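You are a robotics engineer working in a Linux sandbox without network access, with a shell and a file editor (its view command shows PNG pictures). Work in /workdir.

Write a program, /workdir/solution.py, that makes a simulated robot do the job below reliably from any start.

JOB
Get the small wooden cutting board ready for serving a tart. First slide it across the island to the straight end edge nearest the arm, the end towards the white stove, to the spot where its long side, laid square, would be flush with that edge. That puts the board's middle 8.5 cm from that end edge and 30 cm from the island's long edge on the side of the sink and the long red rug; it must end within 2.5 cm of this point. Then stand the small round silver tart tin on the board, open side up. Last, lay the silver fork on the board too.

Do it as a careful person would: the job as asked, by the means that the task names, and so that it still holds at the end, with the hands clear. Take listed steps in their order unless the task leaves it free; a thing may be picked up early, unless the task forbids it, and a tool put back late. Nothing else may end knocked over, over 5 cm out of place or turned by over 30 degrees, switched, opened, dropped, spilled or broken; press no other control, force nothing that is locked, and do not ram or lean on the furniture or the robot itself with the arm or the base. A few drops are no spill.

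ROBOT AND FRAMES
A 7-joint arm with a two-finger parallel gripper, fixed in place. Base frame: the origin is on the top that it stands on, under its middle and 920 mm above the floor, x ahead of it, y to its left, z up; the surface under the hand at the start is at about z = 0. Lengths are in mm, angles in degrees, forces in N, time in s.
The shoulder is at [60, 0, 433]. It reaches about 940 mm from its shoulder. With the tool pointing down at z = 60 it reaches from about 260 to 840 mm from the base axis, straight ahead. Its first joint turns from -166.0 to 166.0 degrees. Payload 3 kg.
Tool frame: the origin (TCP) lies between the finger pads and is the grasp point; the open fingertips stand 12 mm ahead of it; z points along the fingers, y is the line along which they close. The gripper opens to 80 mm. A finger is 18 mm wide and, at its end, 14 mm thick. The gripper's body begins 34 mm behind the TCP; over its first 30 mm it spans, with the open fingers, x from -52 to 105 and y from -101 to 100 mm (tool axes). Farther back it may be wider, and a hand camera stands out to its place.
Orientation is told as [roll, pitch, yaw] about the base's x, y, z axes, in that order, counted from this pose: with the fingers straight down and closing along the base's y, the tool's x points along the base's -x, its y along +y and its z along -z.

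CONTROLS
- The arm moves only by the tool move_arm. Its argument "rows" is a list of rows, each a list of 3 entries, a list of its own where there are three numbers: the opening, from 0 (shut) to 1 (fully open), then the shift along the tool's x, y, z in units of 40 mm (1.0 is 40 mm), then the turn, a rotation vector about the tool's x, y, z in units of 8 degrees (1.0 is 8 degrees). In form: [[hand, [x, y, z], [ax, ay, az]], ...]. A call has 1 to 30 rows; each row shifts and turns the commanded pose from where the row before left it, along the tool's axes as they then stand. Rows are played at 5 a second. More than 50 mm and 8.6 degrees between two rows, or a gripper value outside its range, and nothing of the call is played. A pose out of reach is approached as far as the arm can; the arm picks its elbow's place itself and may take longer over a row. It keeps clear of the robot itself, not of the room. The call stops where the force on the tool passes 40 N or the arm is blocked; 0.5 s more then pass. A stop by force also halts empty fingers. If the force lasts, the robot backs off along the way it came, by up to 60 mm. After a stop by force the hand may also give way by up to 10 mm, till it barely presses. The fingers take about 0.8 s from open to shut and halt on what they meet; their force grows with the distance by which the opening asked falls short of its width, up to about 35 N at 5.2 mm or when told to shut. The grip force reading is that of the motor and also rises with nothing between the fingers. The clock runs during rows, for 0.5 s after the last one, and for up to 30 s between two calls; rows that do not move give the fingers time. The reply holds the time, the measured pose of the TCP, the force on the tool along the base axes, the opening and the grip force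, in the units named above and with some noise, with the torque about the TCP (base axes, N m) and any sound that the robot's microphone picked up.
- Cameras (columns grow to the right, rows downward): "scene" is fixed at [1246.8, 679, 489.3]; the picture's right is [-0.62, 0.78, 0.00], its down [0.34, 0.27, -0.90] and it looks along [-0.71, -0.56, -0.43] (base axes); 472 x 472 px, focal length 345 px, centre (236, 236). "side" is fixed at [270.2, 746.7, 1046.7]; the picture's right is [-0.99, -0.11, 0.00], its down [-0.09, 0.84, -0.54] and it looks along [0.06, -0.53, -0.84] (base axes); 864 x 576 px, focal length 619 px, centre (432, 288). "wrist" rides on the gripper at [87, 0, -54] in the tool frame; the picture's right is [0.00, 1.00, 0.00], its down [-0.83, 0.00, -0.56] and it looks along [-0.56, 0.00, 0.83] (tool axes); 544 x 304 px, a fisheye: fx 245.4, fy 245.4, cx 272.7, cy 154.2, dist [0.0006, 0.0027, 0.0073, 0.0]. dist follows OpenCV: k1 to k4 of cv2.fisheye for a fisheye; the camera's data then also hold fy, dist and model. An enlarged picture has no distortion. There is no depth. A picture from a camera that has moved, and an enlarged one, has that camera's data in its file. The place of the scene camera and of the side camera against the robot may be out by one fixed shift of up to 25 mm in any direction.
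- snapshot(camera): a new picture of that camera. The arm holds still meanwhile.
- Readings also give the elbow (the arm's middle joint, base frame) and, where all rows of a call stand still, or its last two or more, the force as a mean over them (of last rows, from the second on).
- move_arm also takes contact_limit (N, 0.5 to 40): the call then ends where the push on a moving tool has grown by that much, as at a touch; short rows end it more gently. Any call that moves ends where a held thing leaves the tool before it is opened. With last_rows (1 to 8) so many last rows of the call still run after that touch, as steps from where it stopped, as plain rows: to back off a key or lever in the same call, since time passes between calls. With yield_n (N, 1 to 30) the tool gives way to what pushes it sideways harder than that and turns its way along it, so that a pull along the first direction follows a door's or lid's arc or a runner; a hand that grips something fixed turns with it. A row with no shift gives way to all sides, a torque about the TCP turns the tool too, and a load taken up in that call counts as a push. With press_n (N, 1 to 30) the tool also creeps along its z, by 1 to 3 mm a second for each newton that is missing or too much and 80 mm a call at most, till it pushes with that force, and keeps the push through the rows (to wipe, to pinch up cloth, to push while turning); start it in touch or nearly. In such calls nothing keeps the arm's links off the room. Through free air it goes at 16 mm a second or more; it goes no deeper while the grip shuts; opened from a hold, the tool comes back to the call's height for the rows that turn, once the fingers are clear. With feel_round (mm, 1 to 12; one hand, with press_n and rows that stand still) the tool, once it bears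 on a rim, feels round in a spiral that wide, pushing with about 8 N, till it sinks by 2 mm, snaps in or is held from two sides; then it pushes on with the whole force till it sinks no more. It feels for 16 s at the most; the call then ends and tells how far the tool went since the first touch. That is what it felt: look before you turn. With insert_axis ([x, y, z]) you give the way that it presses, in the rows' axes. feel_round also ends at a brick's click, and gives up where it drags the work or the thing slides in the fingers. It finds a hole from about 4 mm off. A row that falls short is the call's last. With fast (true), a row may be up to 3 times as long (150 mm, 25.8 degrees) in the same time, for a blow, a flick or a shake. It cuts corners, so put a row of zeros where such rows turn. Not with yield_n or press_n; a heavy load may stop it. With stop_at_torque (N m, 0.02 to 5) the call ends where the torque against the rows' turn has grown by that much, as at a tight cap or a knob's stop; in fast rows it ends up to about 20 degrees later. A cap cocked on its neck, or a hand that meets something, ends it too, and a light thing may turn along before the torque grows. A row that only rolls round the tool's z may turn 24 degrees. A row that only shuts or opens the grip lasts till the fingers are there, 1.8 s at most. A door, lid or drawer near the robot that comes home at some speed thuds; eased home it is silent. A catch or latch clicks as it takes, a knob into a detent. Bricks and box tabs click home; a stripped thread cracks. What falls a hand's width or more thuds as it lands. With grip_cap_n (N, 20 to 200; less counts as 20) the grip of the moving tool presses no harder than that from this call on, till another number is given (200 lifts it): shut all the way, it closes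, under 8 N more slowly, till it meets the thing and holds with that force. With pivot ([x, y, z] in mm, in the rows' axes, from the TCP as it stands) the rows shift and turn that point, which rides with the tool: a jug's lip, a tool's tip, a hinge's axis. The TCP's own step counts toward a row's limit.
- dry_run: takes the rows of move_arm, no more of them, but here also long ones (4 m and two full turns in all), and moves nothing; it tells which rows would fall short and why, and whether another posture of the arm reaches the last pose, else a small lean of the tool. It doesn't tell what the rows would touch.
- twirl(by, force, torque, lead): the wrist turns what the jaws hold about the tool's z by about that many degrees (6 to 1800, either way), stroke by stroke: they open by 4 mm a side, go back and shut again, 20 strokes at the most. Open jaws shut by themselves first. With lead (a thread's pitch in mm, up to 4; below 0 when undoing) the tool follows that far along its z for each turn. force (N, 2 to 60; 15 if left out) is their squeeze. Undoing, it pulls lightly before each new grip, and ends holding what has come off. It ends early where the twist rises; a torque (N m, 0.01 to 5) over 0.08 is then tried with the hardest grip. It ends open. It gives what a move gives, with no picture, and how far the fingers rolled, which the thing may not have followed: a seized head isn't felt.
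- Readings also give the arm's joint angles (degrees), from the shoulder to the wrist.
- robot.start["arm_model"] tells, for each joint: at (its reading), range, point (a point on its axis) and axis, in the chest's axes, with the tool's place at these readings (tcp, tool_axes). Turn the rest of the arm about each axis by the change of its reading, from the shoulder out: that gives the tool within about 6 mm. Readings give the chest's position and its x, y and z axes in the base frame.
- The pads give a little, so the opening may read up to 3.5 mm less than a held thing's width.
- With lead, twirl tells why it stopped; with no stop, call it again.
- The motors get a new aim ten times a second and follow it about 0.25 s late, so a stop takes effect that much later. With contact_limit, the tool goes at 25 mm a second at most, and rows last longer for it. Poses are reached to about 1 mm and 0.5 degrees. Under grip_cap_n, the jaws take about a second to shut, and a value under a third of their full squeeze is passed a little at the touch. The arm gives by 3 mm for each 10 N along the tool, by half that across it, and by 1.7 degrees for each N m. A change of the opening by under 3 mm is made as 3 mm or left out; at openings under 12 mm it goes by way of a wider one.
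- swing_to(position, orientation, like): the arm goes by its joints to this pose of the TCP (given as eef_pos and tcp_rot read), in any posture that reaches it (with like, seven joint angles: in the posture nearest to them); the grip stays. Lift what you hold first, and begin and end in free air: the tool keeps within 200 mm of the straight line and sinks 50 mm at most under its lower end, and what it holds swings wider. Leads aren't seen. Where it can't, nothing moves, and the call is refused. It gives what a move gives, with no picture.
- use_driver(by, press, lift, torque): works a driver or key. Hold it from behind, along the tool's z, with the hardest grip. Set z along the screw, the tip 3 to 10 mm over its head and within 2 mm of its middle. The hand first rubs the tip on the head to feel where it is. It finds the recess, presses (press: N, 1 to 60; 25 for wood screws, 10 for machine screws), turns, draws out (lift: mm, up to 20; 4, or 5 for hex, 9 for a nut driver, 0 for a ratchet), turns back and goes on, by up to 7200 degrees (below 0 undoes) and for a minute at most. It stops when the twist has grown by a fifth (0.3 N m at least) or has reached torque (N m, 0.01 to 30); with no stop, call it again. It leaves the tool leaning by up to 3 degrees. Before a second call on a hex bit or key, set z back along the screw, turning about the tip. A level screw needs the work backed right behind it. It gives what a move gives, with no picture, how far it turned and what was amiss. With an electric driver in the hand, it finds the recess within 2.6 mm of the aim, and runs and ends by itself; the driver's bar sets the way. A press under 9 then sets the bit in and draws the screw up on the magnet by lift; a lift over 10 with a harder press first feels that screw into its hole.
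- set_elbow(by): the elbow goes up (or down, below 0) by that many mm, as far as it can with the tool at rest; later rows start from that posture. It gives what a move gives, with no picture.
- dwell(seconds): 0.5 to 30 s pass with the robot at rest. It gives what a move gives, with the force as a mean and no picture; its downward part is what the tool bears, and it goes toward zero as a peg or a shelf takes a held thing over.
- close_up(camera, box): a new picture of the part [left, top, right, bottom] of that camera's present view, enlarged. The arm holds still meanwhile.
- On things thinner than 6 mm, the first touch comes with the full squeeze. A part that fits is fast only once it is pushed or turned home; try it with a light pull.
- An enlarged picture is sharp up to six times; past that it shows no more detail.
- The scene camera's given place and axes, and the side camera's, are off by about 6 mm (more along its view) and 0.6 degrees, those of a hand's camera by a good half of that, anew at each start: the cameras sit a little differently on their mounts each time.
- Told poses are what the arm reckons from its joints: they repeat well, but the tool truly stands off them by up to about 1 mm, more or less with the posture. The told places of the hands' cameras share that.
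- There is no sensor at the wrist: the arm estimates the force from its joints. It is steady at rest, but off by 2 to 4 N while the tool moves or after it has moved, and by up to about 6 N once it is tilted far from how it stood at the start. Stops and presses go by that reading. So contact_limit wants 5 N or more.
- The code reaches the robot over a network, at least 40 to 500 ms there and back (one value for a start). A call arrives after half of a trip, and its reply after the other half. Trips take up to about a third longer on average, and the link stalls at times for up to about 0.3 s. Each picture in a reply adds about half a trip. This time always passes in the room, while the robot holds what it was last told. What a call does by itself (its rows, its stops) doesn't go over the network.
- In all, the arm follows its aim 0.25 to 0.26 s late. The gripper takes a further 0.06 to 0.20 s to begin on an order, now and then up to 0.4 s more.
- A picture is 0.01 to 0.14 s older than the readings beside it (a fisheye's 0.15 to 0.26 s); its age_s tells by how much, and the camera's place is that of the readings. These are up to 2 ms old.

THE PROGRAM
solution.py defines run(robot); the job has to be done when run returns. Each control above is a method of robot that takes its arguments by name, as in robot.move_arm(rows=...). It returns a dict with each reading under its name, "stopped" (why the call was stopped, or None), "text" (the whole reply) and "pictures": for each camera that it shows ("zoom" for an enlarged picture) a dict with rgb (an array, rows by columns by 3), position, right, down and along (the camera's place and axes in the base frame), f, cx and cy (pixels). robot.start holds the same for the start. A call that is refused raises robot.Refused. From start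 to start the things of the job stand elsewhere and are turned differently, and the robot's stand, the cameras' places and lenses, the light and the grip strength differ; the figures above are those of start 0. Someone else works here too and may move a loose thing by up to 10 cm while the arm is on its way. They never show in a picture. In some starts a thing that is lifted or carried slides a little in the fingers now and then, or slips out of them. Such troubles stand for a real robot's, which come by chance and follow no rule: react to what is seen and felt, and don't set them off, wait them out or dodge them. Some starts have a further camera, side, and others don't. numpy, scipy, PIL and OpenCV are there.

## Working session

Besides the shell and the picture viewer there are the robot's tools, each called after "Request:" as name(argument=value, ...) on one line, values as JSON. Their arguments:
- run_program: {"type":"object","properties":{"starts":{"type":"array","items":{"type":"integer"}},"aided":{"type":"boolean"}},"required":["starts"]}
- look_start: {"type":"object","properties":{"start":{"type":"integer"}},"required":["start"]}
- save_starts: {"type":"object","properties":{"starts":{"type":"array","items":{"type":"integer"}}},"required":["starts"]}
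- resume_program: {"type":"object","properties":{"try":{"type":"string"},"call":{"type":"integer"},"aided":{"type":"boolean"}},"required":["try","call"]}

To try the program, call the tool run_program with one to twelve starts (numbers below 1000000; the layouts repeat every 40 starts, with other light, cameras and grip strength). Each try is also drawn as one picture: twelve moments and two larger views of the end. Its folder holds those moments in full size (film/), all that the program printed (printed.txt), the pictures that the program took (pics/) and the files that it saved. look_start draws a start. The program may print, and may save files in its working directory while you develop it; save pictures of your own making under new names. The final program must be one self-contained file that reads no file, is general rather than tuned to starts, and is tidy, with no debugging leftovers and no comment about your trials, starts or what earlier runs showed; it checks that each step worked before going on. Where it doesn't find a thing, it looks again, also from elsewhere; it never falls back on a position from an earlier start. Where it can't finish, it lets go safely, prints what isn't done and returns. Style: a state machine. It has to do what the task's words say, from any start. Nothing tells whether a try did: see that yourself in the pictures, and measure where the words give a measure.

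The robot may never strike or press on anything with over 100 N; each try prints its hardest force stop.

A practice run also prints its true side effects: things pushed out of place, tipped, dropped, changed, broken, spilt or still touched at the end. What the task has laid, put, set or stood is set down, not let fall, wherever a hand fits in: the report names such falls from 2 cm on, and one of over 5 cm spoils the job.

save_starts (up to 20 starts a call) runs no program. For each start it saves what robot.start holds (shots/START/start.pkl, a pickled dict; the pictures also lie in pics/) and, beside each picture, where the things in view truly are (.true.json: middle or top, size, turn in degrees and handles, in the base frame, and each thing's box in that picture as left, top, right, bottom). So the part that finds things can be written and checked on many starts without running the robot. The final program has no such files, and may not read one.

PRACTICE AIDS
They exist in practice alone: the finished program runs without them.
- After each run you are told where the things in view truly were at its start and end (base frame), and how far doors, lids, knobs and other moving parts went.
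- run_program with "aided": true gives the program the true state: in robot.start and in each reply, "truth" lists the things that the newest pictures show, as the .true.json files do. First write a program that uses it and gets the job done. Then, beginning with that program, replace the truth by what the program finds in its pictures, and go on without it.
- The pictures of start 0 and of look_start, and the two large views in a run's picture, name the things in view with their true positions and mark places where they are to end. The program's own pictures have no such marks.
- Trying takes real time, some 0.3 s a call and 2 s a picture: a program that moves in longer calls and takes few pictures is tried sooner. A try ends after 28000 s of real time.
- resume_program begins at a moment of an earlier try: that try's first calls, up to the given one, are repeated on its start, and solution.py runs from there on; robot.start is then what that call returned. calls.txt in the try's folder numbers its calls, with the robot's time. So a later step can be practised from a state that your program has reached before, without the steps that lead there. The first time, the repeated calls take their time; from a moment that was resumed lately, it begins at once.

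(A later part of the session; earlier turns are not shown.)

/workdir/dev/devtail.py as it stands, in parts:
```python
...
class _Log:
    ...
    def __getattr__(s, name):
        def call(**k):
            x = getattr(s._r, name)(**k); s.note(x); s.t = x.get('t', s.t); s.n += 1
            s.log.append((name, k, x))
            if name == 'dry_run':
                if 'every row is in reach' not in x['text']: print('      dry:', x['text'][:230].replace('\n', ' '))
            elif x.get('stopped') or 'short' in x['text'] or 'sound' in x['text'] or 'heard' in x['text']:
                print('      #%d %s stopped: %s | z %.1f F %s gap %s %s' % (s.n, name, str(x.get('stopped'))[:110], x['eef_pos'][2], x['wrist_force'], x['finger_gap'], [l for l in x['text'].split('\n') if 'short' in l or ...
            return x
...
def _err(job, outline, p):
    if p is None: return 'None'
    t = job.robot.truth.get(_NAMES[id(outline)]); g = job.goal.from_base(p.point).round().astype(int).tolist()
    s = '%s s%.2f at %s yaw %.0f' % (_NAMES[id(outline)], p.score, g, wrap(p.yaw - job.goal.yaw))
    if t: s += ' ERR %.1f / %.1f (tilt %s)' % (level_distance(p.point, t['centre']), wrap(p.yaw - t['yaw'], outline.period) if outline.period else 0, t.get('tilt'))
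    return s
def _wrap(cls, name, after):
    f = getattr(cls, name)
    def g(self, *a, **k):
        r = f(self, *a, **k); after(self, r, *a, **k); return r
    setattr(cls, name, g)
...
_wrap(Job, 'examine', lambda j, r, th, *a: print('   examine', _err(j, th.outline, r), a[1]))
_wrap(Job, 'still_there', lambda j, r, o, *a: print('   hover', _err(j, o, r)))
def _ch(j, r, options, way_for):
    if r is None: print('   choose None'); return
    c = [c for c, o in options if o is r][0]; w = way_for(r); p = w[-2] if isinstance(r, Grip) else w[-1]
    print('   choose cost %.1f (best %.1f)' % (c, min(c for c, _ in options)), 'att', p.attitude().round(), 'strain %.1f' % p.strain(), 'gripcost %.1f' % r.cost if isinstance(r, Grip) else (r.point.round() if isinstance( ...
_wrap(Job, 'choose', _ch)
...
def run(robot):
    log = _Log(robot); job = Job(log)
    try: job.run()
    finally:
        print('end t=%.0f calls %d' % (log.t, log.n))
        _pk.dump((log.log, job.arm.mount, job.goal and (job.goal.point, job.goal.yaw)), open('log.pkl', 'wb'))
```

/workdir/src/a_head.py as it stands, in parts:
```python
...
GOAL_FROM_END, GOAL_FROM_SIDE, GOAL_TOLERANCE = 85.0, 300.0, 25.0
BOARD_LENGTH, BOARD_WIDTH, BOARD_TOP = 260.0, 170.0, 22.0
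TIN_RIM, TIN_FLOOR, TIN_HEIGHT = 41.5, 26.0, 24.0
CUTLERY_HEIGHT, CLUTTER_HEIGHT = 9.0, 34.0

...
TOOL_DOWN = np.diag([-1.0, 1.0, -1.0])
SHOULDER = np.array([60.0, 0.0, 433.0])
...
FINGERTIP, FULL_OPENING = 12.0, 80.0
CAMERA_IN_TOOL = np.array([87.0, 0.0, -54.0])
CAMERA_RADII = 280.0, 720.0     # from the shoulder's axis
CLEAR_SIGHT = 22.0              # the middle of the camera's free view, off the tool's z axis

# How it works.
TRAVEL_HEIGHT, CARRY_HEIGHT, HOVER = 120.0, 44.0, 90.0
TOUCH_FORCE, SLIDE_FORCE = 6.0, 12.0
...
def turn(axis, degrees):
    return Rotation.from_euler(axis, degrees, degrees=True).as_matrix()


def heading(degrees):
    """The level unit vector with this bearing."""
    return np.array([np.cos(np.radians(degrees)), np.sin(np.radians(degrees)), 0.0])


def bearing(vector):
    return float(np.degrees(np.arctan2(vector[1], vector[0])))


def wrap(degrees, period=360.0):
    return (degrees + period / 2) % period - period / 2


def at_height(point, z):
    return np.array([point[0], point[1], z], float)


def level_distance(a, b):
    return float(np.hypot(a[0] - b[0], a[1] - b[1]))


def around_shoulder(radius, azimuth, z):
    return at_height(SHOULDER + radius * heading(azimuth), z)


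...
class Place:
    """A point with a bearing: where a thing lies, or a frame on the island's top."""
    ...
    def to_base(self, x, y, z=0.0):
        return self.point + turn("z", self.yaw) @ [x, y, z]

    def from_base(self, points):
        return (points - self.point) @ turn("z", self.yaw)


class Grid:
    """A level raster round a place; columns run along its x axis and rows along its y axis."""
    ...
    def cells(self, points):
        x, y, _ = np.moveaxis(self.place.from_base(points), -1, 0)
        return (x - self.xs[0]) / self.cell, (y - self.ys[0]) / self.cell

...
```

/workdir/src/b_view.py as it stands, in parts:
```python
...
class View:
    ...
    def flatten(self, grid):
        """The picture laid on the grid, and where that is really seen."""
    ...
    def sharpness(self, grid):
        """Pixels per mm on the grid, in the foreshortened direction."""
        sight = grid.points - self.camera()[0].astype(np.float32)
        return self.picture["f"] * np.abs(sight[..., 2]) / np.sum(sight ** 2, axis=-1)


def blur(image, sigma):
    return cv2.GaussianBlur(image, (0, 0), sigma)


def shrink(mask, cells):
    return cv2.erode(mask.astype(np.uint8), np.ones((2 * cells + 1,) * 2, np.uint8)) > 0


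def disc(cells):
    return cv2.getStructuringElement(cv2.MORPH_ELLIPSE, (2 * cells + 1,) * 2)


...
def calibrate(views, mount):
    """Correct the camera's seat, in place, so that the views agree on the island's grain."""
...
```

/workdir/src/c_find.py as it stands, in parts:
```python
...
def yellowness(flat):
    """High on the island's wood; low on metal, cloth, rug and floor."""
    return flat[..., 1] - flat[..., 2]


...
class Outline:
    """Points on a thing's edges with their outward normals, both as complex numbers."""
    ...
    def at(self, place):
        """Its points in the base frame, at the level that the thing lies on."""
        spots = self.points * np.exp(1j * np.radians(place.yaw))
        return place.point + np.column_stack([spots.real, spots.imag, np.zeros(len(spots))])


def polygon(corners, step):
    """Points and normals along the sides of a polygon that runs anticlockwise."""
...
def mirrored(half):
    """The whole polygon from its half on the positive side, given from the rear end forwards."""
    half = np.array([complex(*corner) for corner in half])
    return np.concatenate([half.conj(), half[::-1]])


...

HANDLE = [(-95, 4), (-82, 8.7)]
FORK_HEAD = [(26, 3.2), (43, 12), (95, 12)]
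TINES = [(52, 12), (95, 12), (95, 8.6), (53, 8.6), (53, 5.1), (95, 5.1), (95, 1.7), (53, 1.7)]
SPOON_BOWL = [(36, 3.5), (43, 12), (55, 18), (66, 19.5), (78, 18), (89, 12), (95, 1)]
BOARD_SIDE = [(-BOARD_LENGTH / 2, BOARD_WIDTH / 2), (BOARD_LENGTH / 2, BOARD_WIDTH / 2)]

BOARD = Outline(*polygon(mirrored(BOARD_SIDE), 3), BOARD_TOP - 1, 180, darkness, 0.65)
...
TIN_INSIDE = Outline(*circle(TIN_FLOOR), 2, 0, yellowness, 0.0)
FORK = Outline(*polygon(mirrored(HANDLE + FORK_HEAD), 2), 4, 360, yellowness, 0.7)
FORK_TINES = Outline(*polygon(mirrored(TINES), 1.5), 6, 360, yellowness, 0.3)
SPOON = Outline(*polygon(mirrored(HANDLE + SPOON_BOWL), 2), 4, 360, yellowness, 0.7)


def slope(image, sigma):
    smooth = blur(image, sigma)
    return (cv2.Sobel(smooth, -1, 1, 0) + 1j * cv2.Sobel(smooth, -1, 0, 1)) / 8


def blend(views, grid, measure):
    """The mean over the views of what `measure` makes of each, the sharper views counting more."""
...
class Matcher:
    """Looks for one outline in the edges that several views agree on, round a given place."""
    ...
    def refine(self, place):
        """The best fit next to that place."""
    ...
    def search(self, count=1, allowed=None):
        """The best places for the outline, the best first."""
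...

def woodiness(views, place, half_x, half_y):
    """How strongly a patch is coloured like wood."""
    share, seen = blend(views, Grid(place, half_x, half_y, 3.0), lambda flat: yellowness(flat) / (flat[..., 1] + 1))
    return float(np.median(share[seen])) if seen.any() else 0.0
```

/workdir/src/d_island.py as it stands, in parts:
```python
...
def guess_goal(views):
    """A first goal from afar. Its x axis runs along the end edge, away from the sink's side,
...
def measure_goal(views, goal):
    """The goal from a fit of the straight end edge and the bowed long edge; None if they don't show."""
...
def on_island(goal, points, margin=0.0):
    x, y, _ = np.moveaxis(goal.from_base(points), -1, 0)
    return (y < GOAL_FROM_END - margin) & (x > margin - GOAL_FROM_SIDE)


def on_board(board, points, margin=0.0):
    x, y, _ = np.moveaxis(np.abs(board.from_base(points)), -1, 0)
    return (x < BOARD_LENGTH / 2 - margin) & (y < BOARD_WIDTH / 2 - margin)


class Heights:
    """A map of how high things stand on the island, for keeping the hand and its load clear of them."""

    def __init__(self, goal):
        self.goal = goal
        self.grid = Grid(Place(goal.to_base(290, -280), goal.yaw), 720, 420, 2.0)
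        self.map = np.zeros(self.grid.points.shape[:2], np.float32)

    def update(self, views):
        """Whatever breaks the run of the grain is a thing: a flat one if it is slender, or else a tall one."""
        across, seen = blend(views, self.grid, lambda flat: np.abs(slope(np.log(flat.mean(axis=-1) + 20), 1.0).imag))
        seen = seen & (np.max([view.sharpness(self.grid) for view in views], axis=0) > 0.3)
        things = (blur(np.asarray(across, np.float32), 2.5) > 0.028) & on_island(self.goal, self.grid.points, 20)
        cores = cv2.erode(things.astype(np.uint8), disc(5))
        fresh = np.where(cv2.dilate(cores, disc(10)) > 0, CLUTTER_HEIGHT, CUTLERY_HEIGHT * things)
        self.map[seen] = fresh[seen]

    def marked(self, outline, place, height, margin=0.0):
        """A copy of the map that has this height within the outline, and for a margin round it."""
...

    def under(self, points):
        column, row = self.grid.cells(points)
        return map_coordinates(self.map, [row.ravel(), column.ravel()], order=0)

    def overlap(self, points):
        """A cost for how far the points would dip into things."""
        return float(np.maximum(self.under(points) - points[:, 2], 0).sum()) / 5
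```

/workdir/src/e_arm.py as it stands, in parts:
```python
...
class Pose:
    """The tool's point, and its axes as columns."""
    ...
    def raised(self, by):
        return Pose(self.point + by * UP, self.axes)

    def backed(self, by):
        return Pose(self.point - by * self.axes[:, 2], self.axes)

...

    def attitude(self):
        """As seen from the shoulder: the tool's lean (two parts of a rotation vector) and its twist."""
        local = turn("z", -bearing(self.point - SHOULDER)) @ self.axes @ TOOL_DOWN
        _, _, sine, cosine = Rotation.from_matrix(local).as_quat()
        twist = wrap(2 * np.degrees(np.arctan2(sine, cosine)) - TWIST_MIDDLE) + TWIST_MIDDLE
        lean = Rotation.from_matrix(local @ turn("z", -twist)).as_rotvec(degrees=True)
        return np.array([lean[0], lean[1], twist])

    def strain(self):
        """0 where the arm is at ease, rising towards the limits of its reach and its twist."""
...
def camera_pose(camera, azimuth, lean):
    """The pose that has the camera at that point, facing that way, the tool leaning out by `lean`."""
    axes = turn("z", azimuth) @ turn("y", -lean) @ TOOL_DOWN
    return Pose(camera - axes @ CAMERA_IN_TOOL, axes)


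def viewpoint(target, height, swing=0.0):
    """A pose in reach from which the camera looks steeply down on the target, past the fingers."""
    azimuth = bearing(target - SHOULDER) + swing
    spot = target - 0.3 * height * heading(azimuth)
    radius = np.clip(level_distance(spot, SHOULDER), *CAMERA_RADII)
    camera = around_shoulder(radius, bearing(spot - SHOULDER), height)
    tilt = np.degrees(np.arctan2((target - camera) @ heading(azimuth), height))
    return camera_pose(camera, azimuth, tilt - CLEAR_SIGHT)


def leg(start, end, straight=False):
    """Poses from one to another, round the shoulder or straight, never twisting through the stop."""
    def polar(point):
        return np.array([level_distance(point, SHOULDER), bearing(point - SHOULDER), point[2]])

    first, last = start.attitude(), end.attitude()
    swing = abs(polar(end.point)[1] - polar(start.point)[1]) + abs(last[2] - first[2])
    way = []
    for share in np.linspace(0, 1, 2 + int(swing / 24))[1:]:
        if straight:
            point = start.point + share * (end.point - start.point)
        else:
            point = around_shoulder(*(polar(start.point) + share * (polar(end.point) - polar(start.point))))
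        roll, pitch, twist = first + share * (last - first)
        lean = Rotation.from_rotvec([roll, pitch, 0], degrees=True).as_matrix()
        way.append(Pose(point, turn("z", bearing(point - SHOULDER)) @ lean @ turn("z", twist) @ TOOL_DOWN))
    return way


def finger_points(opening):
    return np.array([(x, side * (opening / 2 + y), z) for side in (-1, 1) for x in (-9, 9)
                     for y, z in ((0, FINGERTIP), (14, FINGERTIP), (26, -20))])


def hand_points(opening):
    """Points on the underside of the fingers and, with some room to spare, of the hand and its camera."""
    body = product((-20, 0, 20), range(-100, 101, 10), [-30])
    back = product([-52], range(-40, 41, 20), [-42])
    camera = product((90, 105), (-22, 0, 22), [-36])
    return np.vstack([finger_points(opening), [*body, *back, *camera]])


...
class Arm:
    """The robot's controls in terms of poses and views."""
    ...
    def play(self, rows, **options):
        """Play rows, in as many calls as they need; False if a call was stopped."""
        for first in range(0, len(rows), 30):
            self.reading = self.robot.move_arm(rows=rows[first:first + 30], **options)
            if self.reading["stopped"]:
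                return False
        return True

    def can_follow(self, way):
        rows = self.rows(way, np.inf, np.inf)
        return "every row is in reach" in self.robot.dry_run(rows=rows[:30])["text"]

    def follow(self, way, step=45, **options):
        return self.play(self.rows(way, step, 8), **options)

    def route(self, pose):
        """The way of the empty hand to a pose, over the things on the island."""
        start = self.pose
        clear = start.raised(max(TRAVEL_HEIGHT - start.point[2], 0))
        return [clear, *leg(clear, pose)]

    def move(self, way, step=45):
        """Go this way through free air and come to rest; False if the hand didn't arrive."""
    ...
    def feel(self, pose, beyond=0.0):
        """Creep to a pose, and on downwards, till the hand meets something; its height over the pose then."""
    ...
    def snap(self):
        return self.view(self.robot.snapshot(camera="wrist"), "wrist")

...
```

View /workdir/dev/o.png

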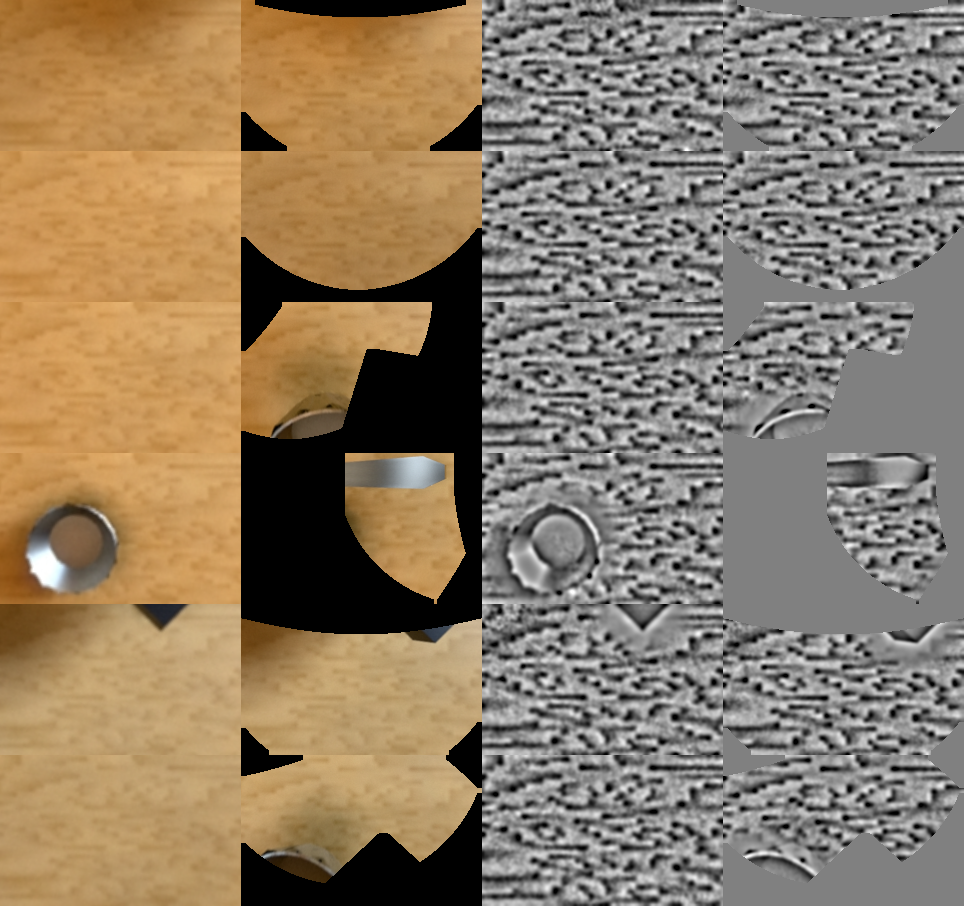

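```bash
cd /workdir; python - <<'E'
p='src/c_find.py'; s=open(p).read()
a=s.index('def woodiness')
s=s[:a]+'''def wood_share(flat):
    return yellowness(flat) / (flat[..., 1] + 1)


def woodiness(views, place, half_x, half_y):
    """How strongly a patch is coloured like wood."""
    share, seen = blend(views, Grid(place, half_x, half_y, 3.0), wood_share)
    return float(np.median(share[seen])) if seen.any() else 0.0


def same_grain(before, now, board):
    """Whether two views show the board's mottled top in the same place."""
    def mottling(flat):
        grey = np.log(flat.mean(axis=-1) + 20)
        fine = blur(grey, 1.2) - blur(grey, 5)
        return fine / np.sqrt(blur(fine ** 2, 8) + 1e-6)

    grid = Grid(Place(board.to_base(0, 0, BOARD_TOP), board.yaw), BOARD_LENGTH / 2 - 10, BOARD_WIDTH / 2 - 10, 1.0)
    (flat_a, seen_a), (flat_b, seen_b) = before.flatten(grid), now.flatten(grid)
    both = shrink(seen_a & seen_b & (now.sharpness(grid) > 0.8), 4)
    first, second = mottling(flat_a), mottling(flat_b)[both]
    return both.sum() > 1000 and any(np.corrcoef(np.roll(first, shift, (0, 1))[both], second)[0, 1] > 0.28
                                     for shift in product(range(-6, 7), repeat=2))
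'''
s=s.replace('''SPOON_BOWL = [(36, 3.5), (43, 12), (55, 18), (66, 19.5), (78, 18), (89, 12), (95, 1)]
''','').replace('''SPOON = Outline(*polygon(mirrored(HANDLE + SPOON_BOWL), 2), 4, 360, yellowness, 0.7)
''','').replace('''HANDLE = [(-95, 4), (-82, 8.7)]
FORK_HEAD = [(26, 3.2), (43, 12), (95, 12)]
''','''FORK_SIDE = [(-95, 4), (-82, 8.7), (26, 3.2), (43, 12), (95, 12)]
''').replace('HANDLE + FORK_HEAD','FORK_SIDE')
open(p,'w').write(s)

p='src/d_island.py'; s=open(p).read()
s=s.replace('''    def __init__(self, goal):
        self.goal = goal
''','''    def __init__(self, goal, least_wood):
        self.goal, self.least_wood = goal, least_wood
''')
s=s.replace('''        """Whatever breaks the run of the grain is a thing: a flat one if it is slender, or else a tall one."""
        across, seen = blend(views, self.grid, lambda flat: np.abs(slope(np.log(flat.mean(axis=-1) + 20), 1.0).imag))
        seen = seen & (np.max([view.sharpness(self.grid) for view in views], axis=0) > 0.3)
        things = (blur(np.asarray(across, np.float32), 2.5) > 0.028) & on_island(self.goal, self.grid.points, 20)
        cores = cv2.erode(things.astype(np.uint8), disc(5))
        fresh = np.where(cv2.dilate(cores, disc(10)) > 0, CLUTTER_HEIGHT, CUTLERY_HEIGHT * things)
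        self.map[seen] = fresh[seen]
''','''        """What breaks the run of the grain over some width is a tall thing; what just isn't wood is a flat one."""
        across, seen = blend(views, self.grid, lambda flat: np.abs(slope(np.log(flat.mean(axis=-1) + 20), 1.0).imag))
        wood, _ = blend(views, self.grid, wood_share)
        seen = seen & (np.max([view.sharpness(self.grid) for view in views], axis=0) > 0.3)
        inside = seen & on_island(self.goal, self.grid.points, 20)
        breaks = inside & (blur(np.asarray(across, np.float32), 2.5) > 0.028)
        tall = cv2.dilate(cv2.erode(breaks.astype(np.uint8), disc(5)), disc(10)) > 0
        self.map[seen] = np.where(tall, CLUTTER_HEIGHT, FLAT_HEIGHT * (inside & (wood < self.least_wood)))[seen]
''')
s=s.replace('''    def under(self, points):
        column, row = self.grid.cells(points)
        return map_coordinates(self.map, [row.ravel(), column.ravel()], order=0)
''','''    def under(self, points):
        return map_coordinates(self.map, self.grid.cells(points)[::-1], order=0)
''')
s+='''
    def barest_way(self, start, end, radius):
        """Two points between start and end that lead a thing of this radius over bare top, inside the edge."""
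        def cost(corners):
            path = np.array([start, *corners, end])
            spots = np.linspace(path[:-1], path[1:], 20)
            clutter = spread.under(spots.reshape(-1, 3)).reshape(20, -1).mean(axis=0)
            return np.linalg.norm(np.diff(path, axis=0), axis=1) @ (1 + clutter / 3)

        spread = copy(self)
        spread.map = blur(self.map, 0.4 * radius / self.grid.cell)
        first, last = self.goal.from_base(start)[0], self.goal.from_base(end)[0]
        choices = [[self.goal.to_base(first + share * (last - first), y)
                    for share in shares for y in range(-60, -341, -40)] for shares in ((0.2, 0.3), (0.45, 0.6))]
        return min(product(*choices), key=cost)
'''
open(p,'w').write(s)

p='src/a_head.py'; s=open(p).read()
s=s.replace('CUTLERY_HEIGHT, CLUTTER_HEIGHT','FLAT_HEIGHT, CLUTTER_HEIGHT')
s=s.replace('''CAMERA_RADII = 280.0, 720.0     # from the shoulder's axis
''','''NEAREST_CAMERA = 280.0          # from the shoulder's axis
''')
s=s.replace('TRAVEL_HEIGHT, CARRY_HEIGHT, HOVER = 120.0, 44.0, 90.0','TRAVEL_HEIGHT, CARRY_HEIGHT, CARRY_OVER_BOARD, HOVER = 120.0, 44.0, 36.0, 34.0')
open(p,'w').write(s)

p='src/f_things.py'; s=open(p).read()
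s=s.replace('CUTLERY_HEIGHT','FLAT_HEIGHT')
open(p,'w').write(s)

p='src/e_arm.py'; s=open(p).read()
a=s.index('def viewpoint'); b=s.index('def finger_points')
s=s[:a]+'''def viewpoint(target, height, swing=0.0):
    """A pose in reach from which the camera looks steeply down on the target, past the fingers."""
    azimuth = bearing(target - SHOULDER) + swing
    spot = target - 0.3 * height * heading(azimuth)
    for radius in np.arange(max(level_distance(spot, SHOULDER), NEAREST_CAMERA), 0, -10):
        camera = around_shoulder(radius, bearing(spot - SHOULDER), height)
        tilt = np.degrees(np.arctan2((target - camera) @ heading(azimuth), height))
        pose = camera_pose(camera, azimuth, tilt - CLEAR_SIGHT)
        if pose.strain() < 1:
            break
    return pose


def turning(start, end, points):
    """Poses at points that lead from one pose to another, turning evenly and never through the wrist's stop."""
    first, last = start.attitude(), end.attitude()
    lengths = np.cumsum(np.linalg.norm(np.diff([start.point, *points], axis=0), axis=1) + 1)
    way = []
    for point, length in zip(points, lengths):
        roll, pitch, twist = first + (last - first) * length / lengths[-1]
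        lean = Rotation.from_rotvec([roll, pitch, 0], degrees=True).as_matrix()
        way.append(Pose(point, turn("z", bearing(point - SHOULDER)) @ lean @ turn("z", twist) @ TOOL_DOWN))
    return way


def arc(start, end):
    """Poses from one to another, round the shoulder."""
    first, last = ([level_distance(pose.point, SHOULDER), bearing(pose.point - SHOULDER), pose.point[2]]
                   for pose in (start, end))
    swing = abs(last[1] - first[1]) + abs(end.attitude()[2] - start.attitude()[2])
    return turning(start, end, [around_shoulder(*polar) for polar in np.linspace(first, last, 2 + int(swing / 24))[1:]])


'''+s[b:]
s=s.replace('''        """The way of the empty hand to a pose, over the things on the island."""
        start = self.pose
        clear = start.raised(max(TRAVEL_HEIGHT - start.point[2], 0))
        return [clear, *leg(clear, pose)]
''','''        """The way of the empty hand to a pose: over the things on the island, and down along the fingers."""
        over = pose.backed(max(TRAVEL_HEIGHT - pose.point[2], 0))
        clear = self.pose.at_least(TRAVEL_HEIGHT)
        return [clear, *arc(clear, over), pose]
''')
s=s.replace('''    def backed(self, by):''','''    def at_least(self, height):
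        return self.raised(max(height - self.point[2], 0))

    def backed(self, by):''')
open(p,'w').write(s)
E
cat > src/g_job.py <<'E'


# ---------------------------------------------------------------------------- the job

class State(Enum):
    SURVEY = auto()
    FIND_BOARD = auto()
    SLIDE_BOARD = auto()
    FIND_THING = auto()
    PICK_UP = auto()
    CARRY = auto()
    SET_DOWN = auto()
    GIVE_UP = auto()
    END = auto()


MOST_VISITS = {State.SURVEY: 5, State.FIND_BOARD: 50, State.SLIDE_BOARD: 14, State.FIND_THING: 90,
               State.PICK_UP: 32, State.CARRY: 32, State.SET_DOWN: 16, State.GIVE_UP: 3}
BOARD_STEP = "slide the board to the end edge"


class Job:
    """The state machine. Each state is a method that returns the next state."""

    def __init__(self, robot):
        self.robot, self.arm = robot, Arm(robot)
        self.visits = Counter()
        self.goal = self.heights = None
        self.board = self.board_view = None
        self.board_done = False
        self.thing = THINGS[0]      # the thing in turn; None once all are on the board
        self.places = {}            # where each thing was last seen or let go
        self.grip = self.destination = None
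        self.failed_takes = []
        self.doubted = []           # places at which a last look missed what it expected

    def run(self):
        state = State.SURVEY
        while state is not State.END:
            self.visits[state] += 1
            if self.visits[state] > MOST_VISITS[state]:
                state = State.END if state is State.GIVE_UP else State.GIVE_UP
                continue
            try:
                state = getattr(self, state.name.lower())()
            except self.robot.Refused as refusal:
                print("Refused:", refusal)
                state = State.CARRY if self.holding() and state is not State.GIVE_UP else state
        print("Not done: " + "; ".join(self.steps_left()) + "." if self.steps_left() else "The job is done.")

    def steps_left(self):
        if not self.board_done:
            return [BOARD_STEP] + [thing.step for thing in THINGS]
        return [thing.step for thing in THINGS[THINGS.index(self.thing):]] if self.thing else []

    # ---- states

    def survey(self):
        """Look over the island from on high, for the goal and for the board."""
        arm = self.arm
        arm.move([arm.pose.at_least(300)])
        azimuths = range(-50, 71, 40) if self.visits[State.SURVEY] % 2 else range(-70, 91, 32)
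        views = [arm.look(camera_pose(around_shoulder(340, azimuth, 480), azimuth, -16)) for azimuth in azimuths]
        if self.goal is None:
            calibrate(views, arm.mount)
            guess = guess_goal(views)
            if guess is None:
                return State.SURVEY
            views += [arm.look(viewpoint(guess.to_base(x, 0), 390)) for x in (50, -130)]
            calibrate(views, arm.mount)
            self.goal = measure_goal(views[-2:], guess)
            if self.goal is None:
                return State.SURVEY
            island = Place(self.goal.to_base(100, -150), self.goal.yaw)
            self.heights = Heights(self.goal, least_wood=0.6 * woodiness(views, island, 350, 200))
        self.heights.update(views)
        board = self.board_in(views, self.goal.to_base(250, -280), 650, least=0.35)
        if board is None:
            return State.SURVEY
        self.note_board(board)
        return State.FIND_BOARD

    def find_board(self):
        """Look at the board from close by. It is checked anew after every step, and the things after it."""
        self.board_done, self.thing = False, THINGS[0]
        for swing in (0, 35, -35):
            self.board_view = self.look(viewpoint(self.board.point, 380, swing))
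            board = self.board_in([self.board_view], self.board.point, 260)
            if board:
                break
        else:
            return State.SURVEY
        moved = level_distance(board.point, self.board.point)
        self.note_board(board)
        if moved > 60:
            return State.FIND_BOARD
        exacting = not self.visits[State.PICK_UP] and self.visits[State.SLIDE_BOARD] < 6
        self.board_done = level_distance(board.point, self.goal.point) < (6 if exacting else GOAL_TOLERANCE - 9)
        return State.FIND_THING if self.board_done else State.SLIDE_BOARD

    def slide_board(self):
        """Press two spread fingertips on the board, see that it still lies as it did, and draw it to the goal."""
        arm, heights = self.arm, self.known_heights()
        hand, options = hand_points(FULL_OPENING), []
        for x, y, yaw in product((0, -30, 30, -60, 60), (-25, 0, 25, 45), (90, 60, 120)):
            start = Pose(np.array([x, y, BOARD_TOP + FINGERTIP]), turn("z", yaw) @ TOOL_DOWN)
            # The fingers end behind the goal, so that no board under them can be drawn off the edge.
            end = Pose(start.point - [0, y + 25, 0], start.axes).at(self.goal)
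            start = start.at(self.board)
            cramped = max(400 - level_distance(start.point, SHOULDER), 0) / 15
            cost = (abs(x) + y + abs(yaw - 90)) / 40 + cramped + start.strain() + end.strain()
            options.append((cost + heights.overlap(start.to_base(hand)), (start, end)))
        stroke = self.choose(options, lambda stroke: [*arm.route(stroke[0]), stroke[1]])
        if stroke is None:
            return State.FIND_BOARD
        start, end = stroke
        landed = arm.move(arm.route(start.backed(HOVER))) and abs(arm.feel(start, beyond=8)) < 5
        if landed and self.go_on(same_grain(self.board_view, arm.snap(), self.board), self.board):
            arm.play([arm.row()] * 3, press_n=SLIDE_FORCE)
            arm.follow([Pose(at_height(end.point, arm.pose.point[2]), end.axes)], step=15, press_n=SLIDE_FORCE)
            self.note_board(Place(self.board.point + at_height(arm.pose.point - start.point, 0), self.goal.yaw))
        arm.move([arm.pose.raised(50)])
        return State.FIND_BOARD

    def find_thing(self):
        """Find the thing in turn: pass on to the next if it is on the board, or else have it picked up."""
        thing = self.thing
        place = next(filter(None, (self.examine(thing, *guess) for guess in self.guesses(thing))), None)
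        if place is None:
            return State.GIVE_UP
        self.places[thing] = place
        if not (place.point[2] > 0 and on_board(self.board, thing.outline.at(place), -5).all()):
            return State.PICK_UP
        self.thing = next(iter(THINGS[THINGS.index(thing) + 1:]), None)
        return State.FIND_THING if self.thing else State.END

    def pick_up(self):
        """Choose a grip clear of the neighbours, see from just above that the thing is still there, and take it."""
        arm, thing, place = self.arm, self.thing, self.places[self.thing]
        heights, hand, options = self.known_heights(without=thing), hand_points(thing.opening), []
        failed = [take for take in self.failed_takes if level_distance(take.point, place.point) < 60]
        for grip in thing.grips:
            take, lifted = grip.take.at(place), grip.hold.at(place).raised(CARRY_HEIGHT)
            cost = grip.cost + take.strain() + lifted.strain() + abs(take.attitude()[2]) / 90
            cost += 8 * sum(take.resembles(other) for other in failed) + heights.overlap(take.to_base(hand))
            options.append((cost, grip))
        grip = self.choose(options, lambda grip: [*arm.route(grip.take.at(place)),
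                                                  grip.hold.at(place).raised(CARRY_HEIGHT)])
        arm.opening = thing.opening
        if grip is None or not arm.move(arm.route(grip.take.at(place).backed(HOVER))):
            return State.FIND_THING
        seen = self.last_look(thing, place)
        if not self.go_on(seen is not None, place):
            return State.FIND_THING
        self.grip, self.places[thing] = grip, seen or place
        take = grip.take.at(self.places[thing])
        if arm.feel(take, beyond=8 * thing.taken_at_top) < 3.5 + 3 * len(failed):
            arm.grip(0)
        if self.holding():
            return State.CARRY
        self.failed_takes.append(take)
        self.let_go()
        return State.FIND_THING

    def carry(self):
        """Carry the thing to a free spot over the board."""
        arm, thing, hold = self.arm, self.thing, self.grip.hold
        heights, hand, options = self.known_heights(without=thing), hand_points(thing.opening), []
        for x, y, yaw, cost in thing.spots:
            place = Place(self.board.to_base(x, y, BOARD_TOP), self.board.yaw + yaw)
            pose = hold.at(place)
            on_the_way = Pose(0.6 * pose.point + 0.4 * arm.pose.point, pose.axes)
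            cost += pose.strain() + on_the_way.strain() + abs(pose.attitude()[2] - arm.pose.attitude()[2]) / 60
            options.append((cost + heights.overlap(np.vstack([pose.to_base(hand), thing.outline.at(place)])), place))
        self.destination = self.choose(options, lambda place: [*self.carry_way(place), hold.at(place)])
        arrived = self.destination and arm.move(self.carry_way(self.destination), step=25)
        if not self.holding():
            return self.lose_hold()
        return State.SET_DOWN if arrived else State.CARRY

    def set_down(self):
        """Lower the thing till it bears, and let go. If the board has been moved, put the thing back first."""
        arm = self.arm
        if not self.go_on(same_grain(self.board_view, arm.snap(), self.board), self.board):
            self.destination = self.places[self.thing]
            arm.move(self.carry_way(self.destination), step=25)
        if not self.holding():
            return self.lose_hold()
        arm.feel(self.grip.hold.at(self.destination), beyond=BOARD_TOP + 8)
        self.places[self.thing] = self.destination
        self.let_go()
        return State.FIND_BOARD

    def give_up(self):
        """Set down whatever is held, and draw the hand clear."""
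        arm = self.arm
        if self.holding():
            arm.feel(Pose(at_height(arm.pose.point, 0), arm.pose.axes))
            self.let_go()
        arm.move([arm.pose.at_least(TRAVEL_HEIGHT)])
        return State.END

    # ---- looking

    def look(self, pose):
        view = self.arm.look(pose)
        self.heights.update([view])
        return view

    def board_in(self, views, point, reach, least=0.5):
        """The board within reach of a point: its outline with wood inside. Its yaw is the one nearer the goal's."""
        matcher = Matcher(BOARD, views, Place(at_height(point, 0), self.goal.yaw), reach, min(reach, 420), 2.5)
        for place in matcher.search(4, lambda points: on_island(self.goal, points)):
            if place.score > least and woodiness(views, place, 110, 65) > self.heights.least_wood:
                return replace(place, yaw=self.goal.yaw + wrap(place.yaw - self.goal.yaw, 180))
        return None

    def likely_places(self, thing, views, point, reach, cell):
        """The best fits of the thing's outline, on the island's top and on the board, the best first."""
        def allowed(points):
            return on_island(self.goal, points) & (on_board(self.board, points) == bool(level))

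        places = []
        for level in (0.0, BOARD_TOP):
            area = Place(at_height(point, level), self.goal.yaw)
            places += Matcher(thing.outline, views, area, reach, min(reach, 420), cell).search(4, allowed)
        return sorted((place for place in places if place.score > 0.35), key=lambda place: -place.score)[:3]

    def guesses(self, thing):
        """Where to look for a thing, and from which side: first where it was, then where new sweeps suggest."""
        if thing in self.places:
            yield self.places[thing].point, 0
        for radius, swing in ((590, 0), (460, 35), (640, -35)):
            views = [self.arm.look(camera_pose(around_shoulder(radius, azimuth, 420), azimuth, -10))
                     for azimuth in self.goal.yaw + np.array([95, 70, 50, 30, 10])]
            self.heights.update(views)
            found = {other: self.likely_places(other, views, self.goal.to_base(290, -280), 680, 2.5)
                     for other in THINGS if other is thing or other not in self.places}
            self.places.update({other: places[0] for other, places in found.items() if places and other is not thing})
            for place in found[thing]:
                yield place.point, swing
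            if thing in self.places:
                yield self.places[thing].point, swing or 20

    def examine(self, thing, point, swing):
        """The thing's place, if a close look shows it near that point, its detail too."""
        view = self.look(viewpoint(point, 280, swing))
        for place in self.likely_places(thing, [view], point, 210, 1.5):
            zoom = self.arm.zoom(view, place.point, thing.radius)
            place = Matcher(thing.outline, [zoom], place, thing.radius, thing.radius, 1.0).refine(place)
            detail = Matcher(thing.detail, [zoom], place, thing.radius, thing.radius, 0.6).refine(place)
            if place.score > 0.45 and detail.score > thing.least_detail and level_distance(detail.point, place.point) < 6:
                return place
        return None

    def last_look(self, thing, place):
        """The place as the hand sees it from just above, or None if the thing has gone from it."""
        matcher = Matcher(thing.outline, [self.arm.snap()], place, thing.radius, thing.radius, 1.2)
        seen = matcher.refine(place)
        return seen if seen.score > 0.3 else None

    # ---- judging and planning

    def go_on(self, as_expected, place):
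        """Whether to go on after a last look. A place that was doubted, and then found again, is trusted."""
        if as_expected or any(level_distance(other.point, place.point) < 4 for other in self.doubted):
            return True
        self.doubted.append(place)
        return False

    def note_board(self, board):
        """Take note of the board's new place; what lies on it has gone along."""
        for thing, place in self.places.items():
            if place.point[2] > 0:
                self.places[thing] = Place(board.to_base(*self.board.from_base(place.point)),
                                           place.yaw + board.yaw - self.board.yaw)
        self.board = board

    def holding(self):
        least, most = self.thing.held_gaps
        return self.arm.opening == 0 and least < self.arm.gap < most

    def known_heights(self, without=None):
        """The map, with the board and the things of the job at their known heights."""
        heights = self.heights.marked(BOARD, self.board, 0, 28)
        for thing, place in self.places.items():
            heights = heights.marked(thing.outline, place, 0, 28)
        heights = heights.marked(BOARD, self.board, BOARD_TOP)
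        for thing, place in self.places.items():
            if thing is not without:
                heights = heights.marked(thing.outline, place, place.point[2] + thing.height, 8)
        return heights

    def choose(self, options, way_for):
        """Of (cost, option) pairs, the cheapest option whose way the arm can follow."""
        cheapest = sorted(options, key=lambda pair: pair[0])[:25]
        return next((option for _, option in cheapest if self.arm.can_follow(way_for(option))), None)

    def carry_way(self, place):
        """A low way to just over a place, so that a thing that slips falls only a little, and on bare top."""
        def over(point):
            rise = BOARD_TOP + CARRY_OVER_BOARD if on_board(self.board, point) else CARRY_HEIGHT
            return at_height(point, self.grip.hold.point[2] + rise)

        start, end = self.arm.pose, self.grip.hold.at(place)
        if start.point[2] < over(start.point)[2] - 10:
            start = self.grip.hold.at(self.places[self.thing])
        start = Pose(over(start.point), start.axes)
        heights = self.known_heights(without=self.thing)
        first, second = map(over, heights.barest_way(start.point, end.point, self.thing.radius))
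        points = [*np.linspace(start.point, first, 4)[1:], *np.linspace(first, second, 4)[1:]]
        return [start, *turning(start, Pose(second, end.axes), points), Pose(over(end.point), end.axes)]

    # ---- letting go

    def let_go(self):
        """Open just enough to free the thing, and draw back along the fingers."""
        self.arm.grip(self.thing.opening - 4)
        self.arm.move([self.arm.pose.backed(50)], step=20)

    def lose_hold(self):
        """The thing has slipped out: it is to be looked for under the hand."""
        self.places[self.thing] = Place(at_height(self.arm.pose.point, 0))
        self.let_go()
        return State.FIND_BOARD


def run(robot):
    Job(robot).run()
E
python - <<'E'
p='/workdir/src/e_arm.py'; s=open(p).read()
s=s.replace('''    def attitude(self):''','''    def resembles(self, other):
        return level_distance(self.point, other.point) < 15 and np.trace(self.axes.T @ other.axes) > 2.85

    def attitude(self):''')
open(p,'w').write(s)
p='/workdir/dev/devtail.py'; s=open(p).read()
s=s.replace("_wrap(Job, 'still_there', lambda j, r, o, *a: print('   hover', _err(j, o, r)))","_wrap(Job, 'last_look', lambda j, r, th, *a: print('   hover', _err(j, th.outline, r)))\n_wrap(Job, 'go_on', lambda j, r, ok, p: ok or print('   NOT AS EXPECTED; go on', r))\n_wrap(Heights, 'barest_way', lambda h, r, *a: print('   via', [h.goal.from_base(p)[:2].round().tolist() for p in r]))")
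s=s.replace("w = way_for(r); p = w[-2] if isinstance(r, Grip) else w[-1]","p = r.take.at(j.places[j.thing]) if isinstance(r, Grip) else r[0] if isinstance(r, tuple) else j.grip.hold.at(r)")
s=s.replace("(r.point.round() if isinstance(r, Pose) else j.board.from_base(r.point).round())","j.board.from_base((r[0] if isinstance(r, tuple) else r).point).round()")
s=s.replace("print('      #%d %s stopped: %s | z","if not ('contact_limit' in k and 'as much as was asked' in str(x.get('stopped'))): print('      #%d %s stopped: %s | z")
s=s.replace("        print('end t=%.0f calls %d' % (log.t, log.n))","        print('end t=%.0f calls %d' % (log.t, log.n)); print(' ' * 1500)")
open(p,'w').write(s)
E
./build.sh dev
```

```text
1172 solution.py
```

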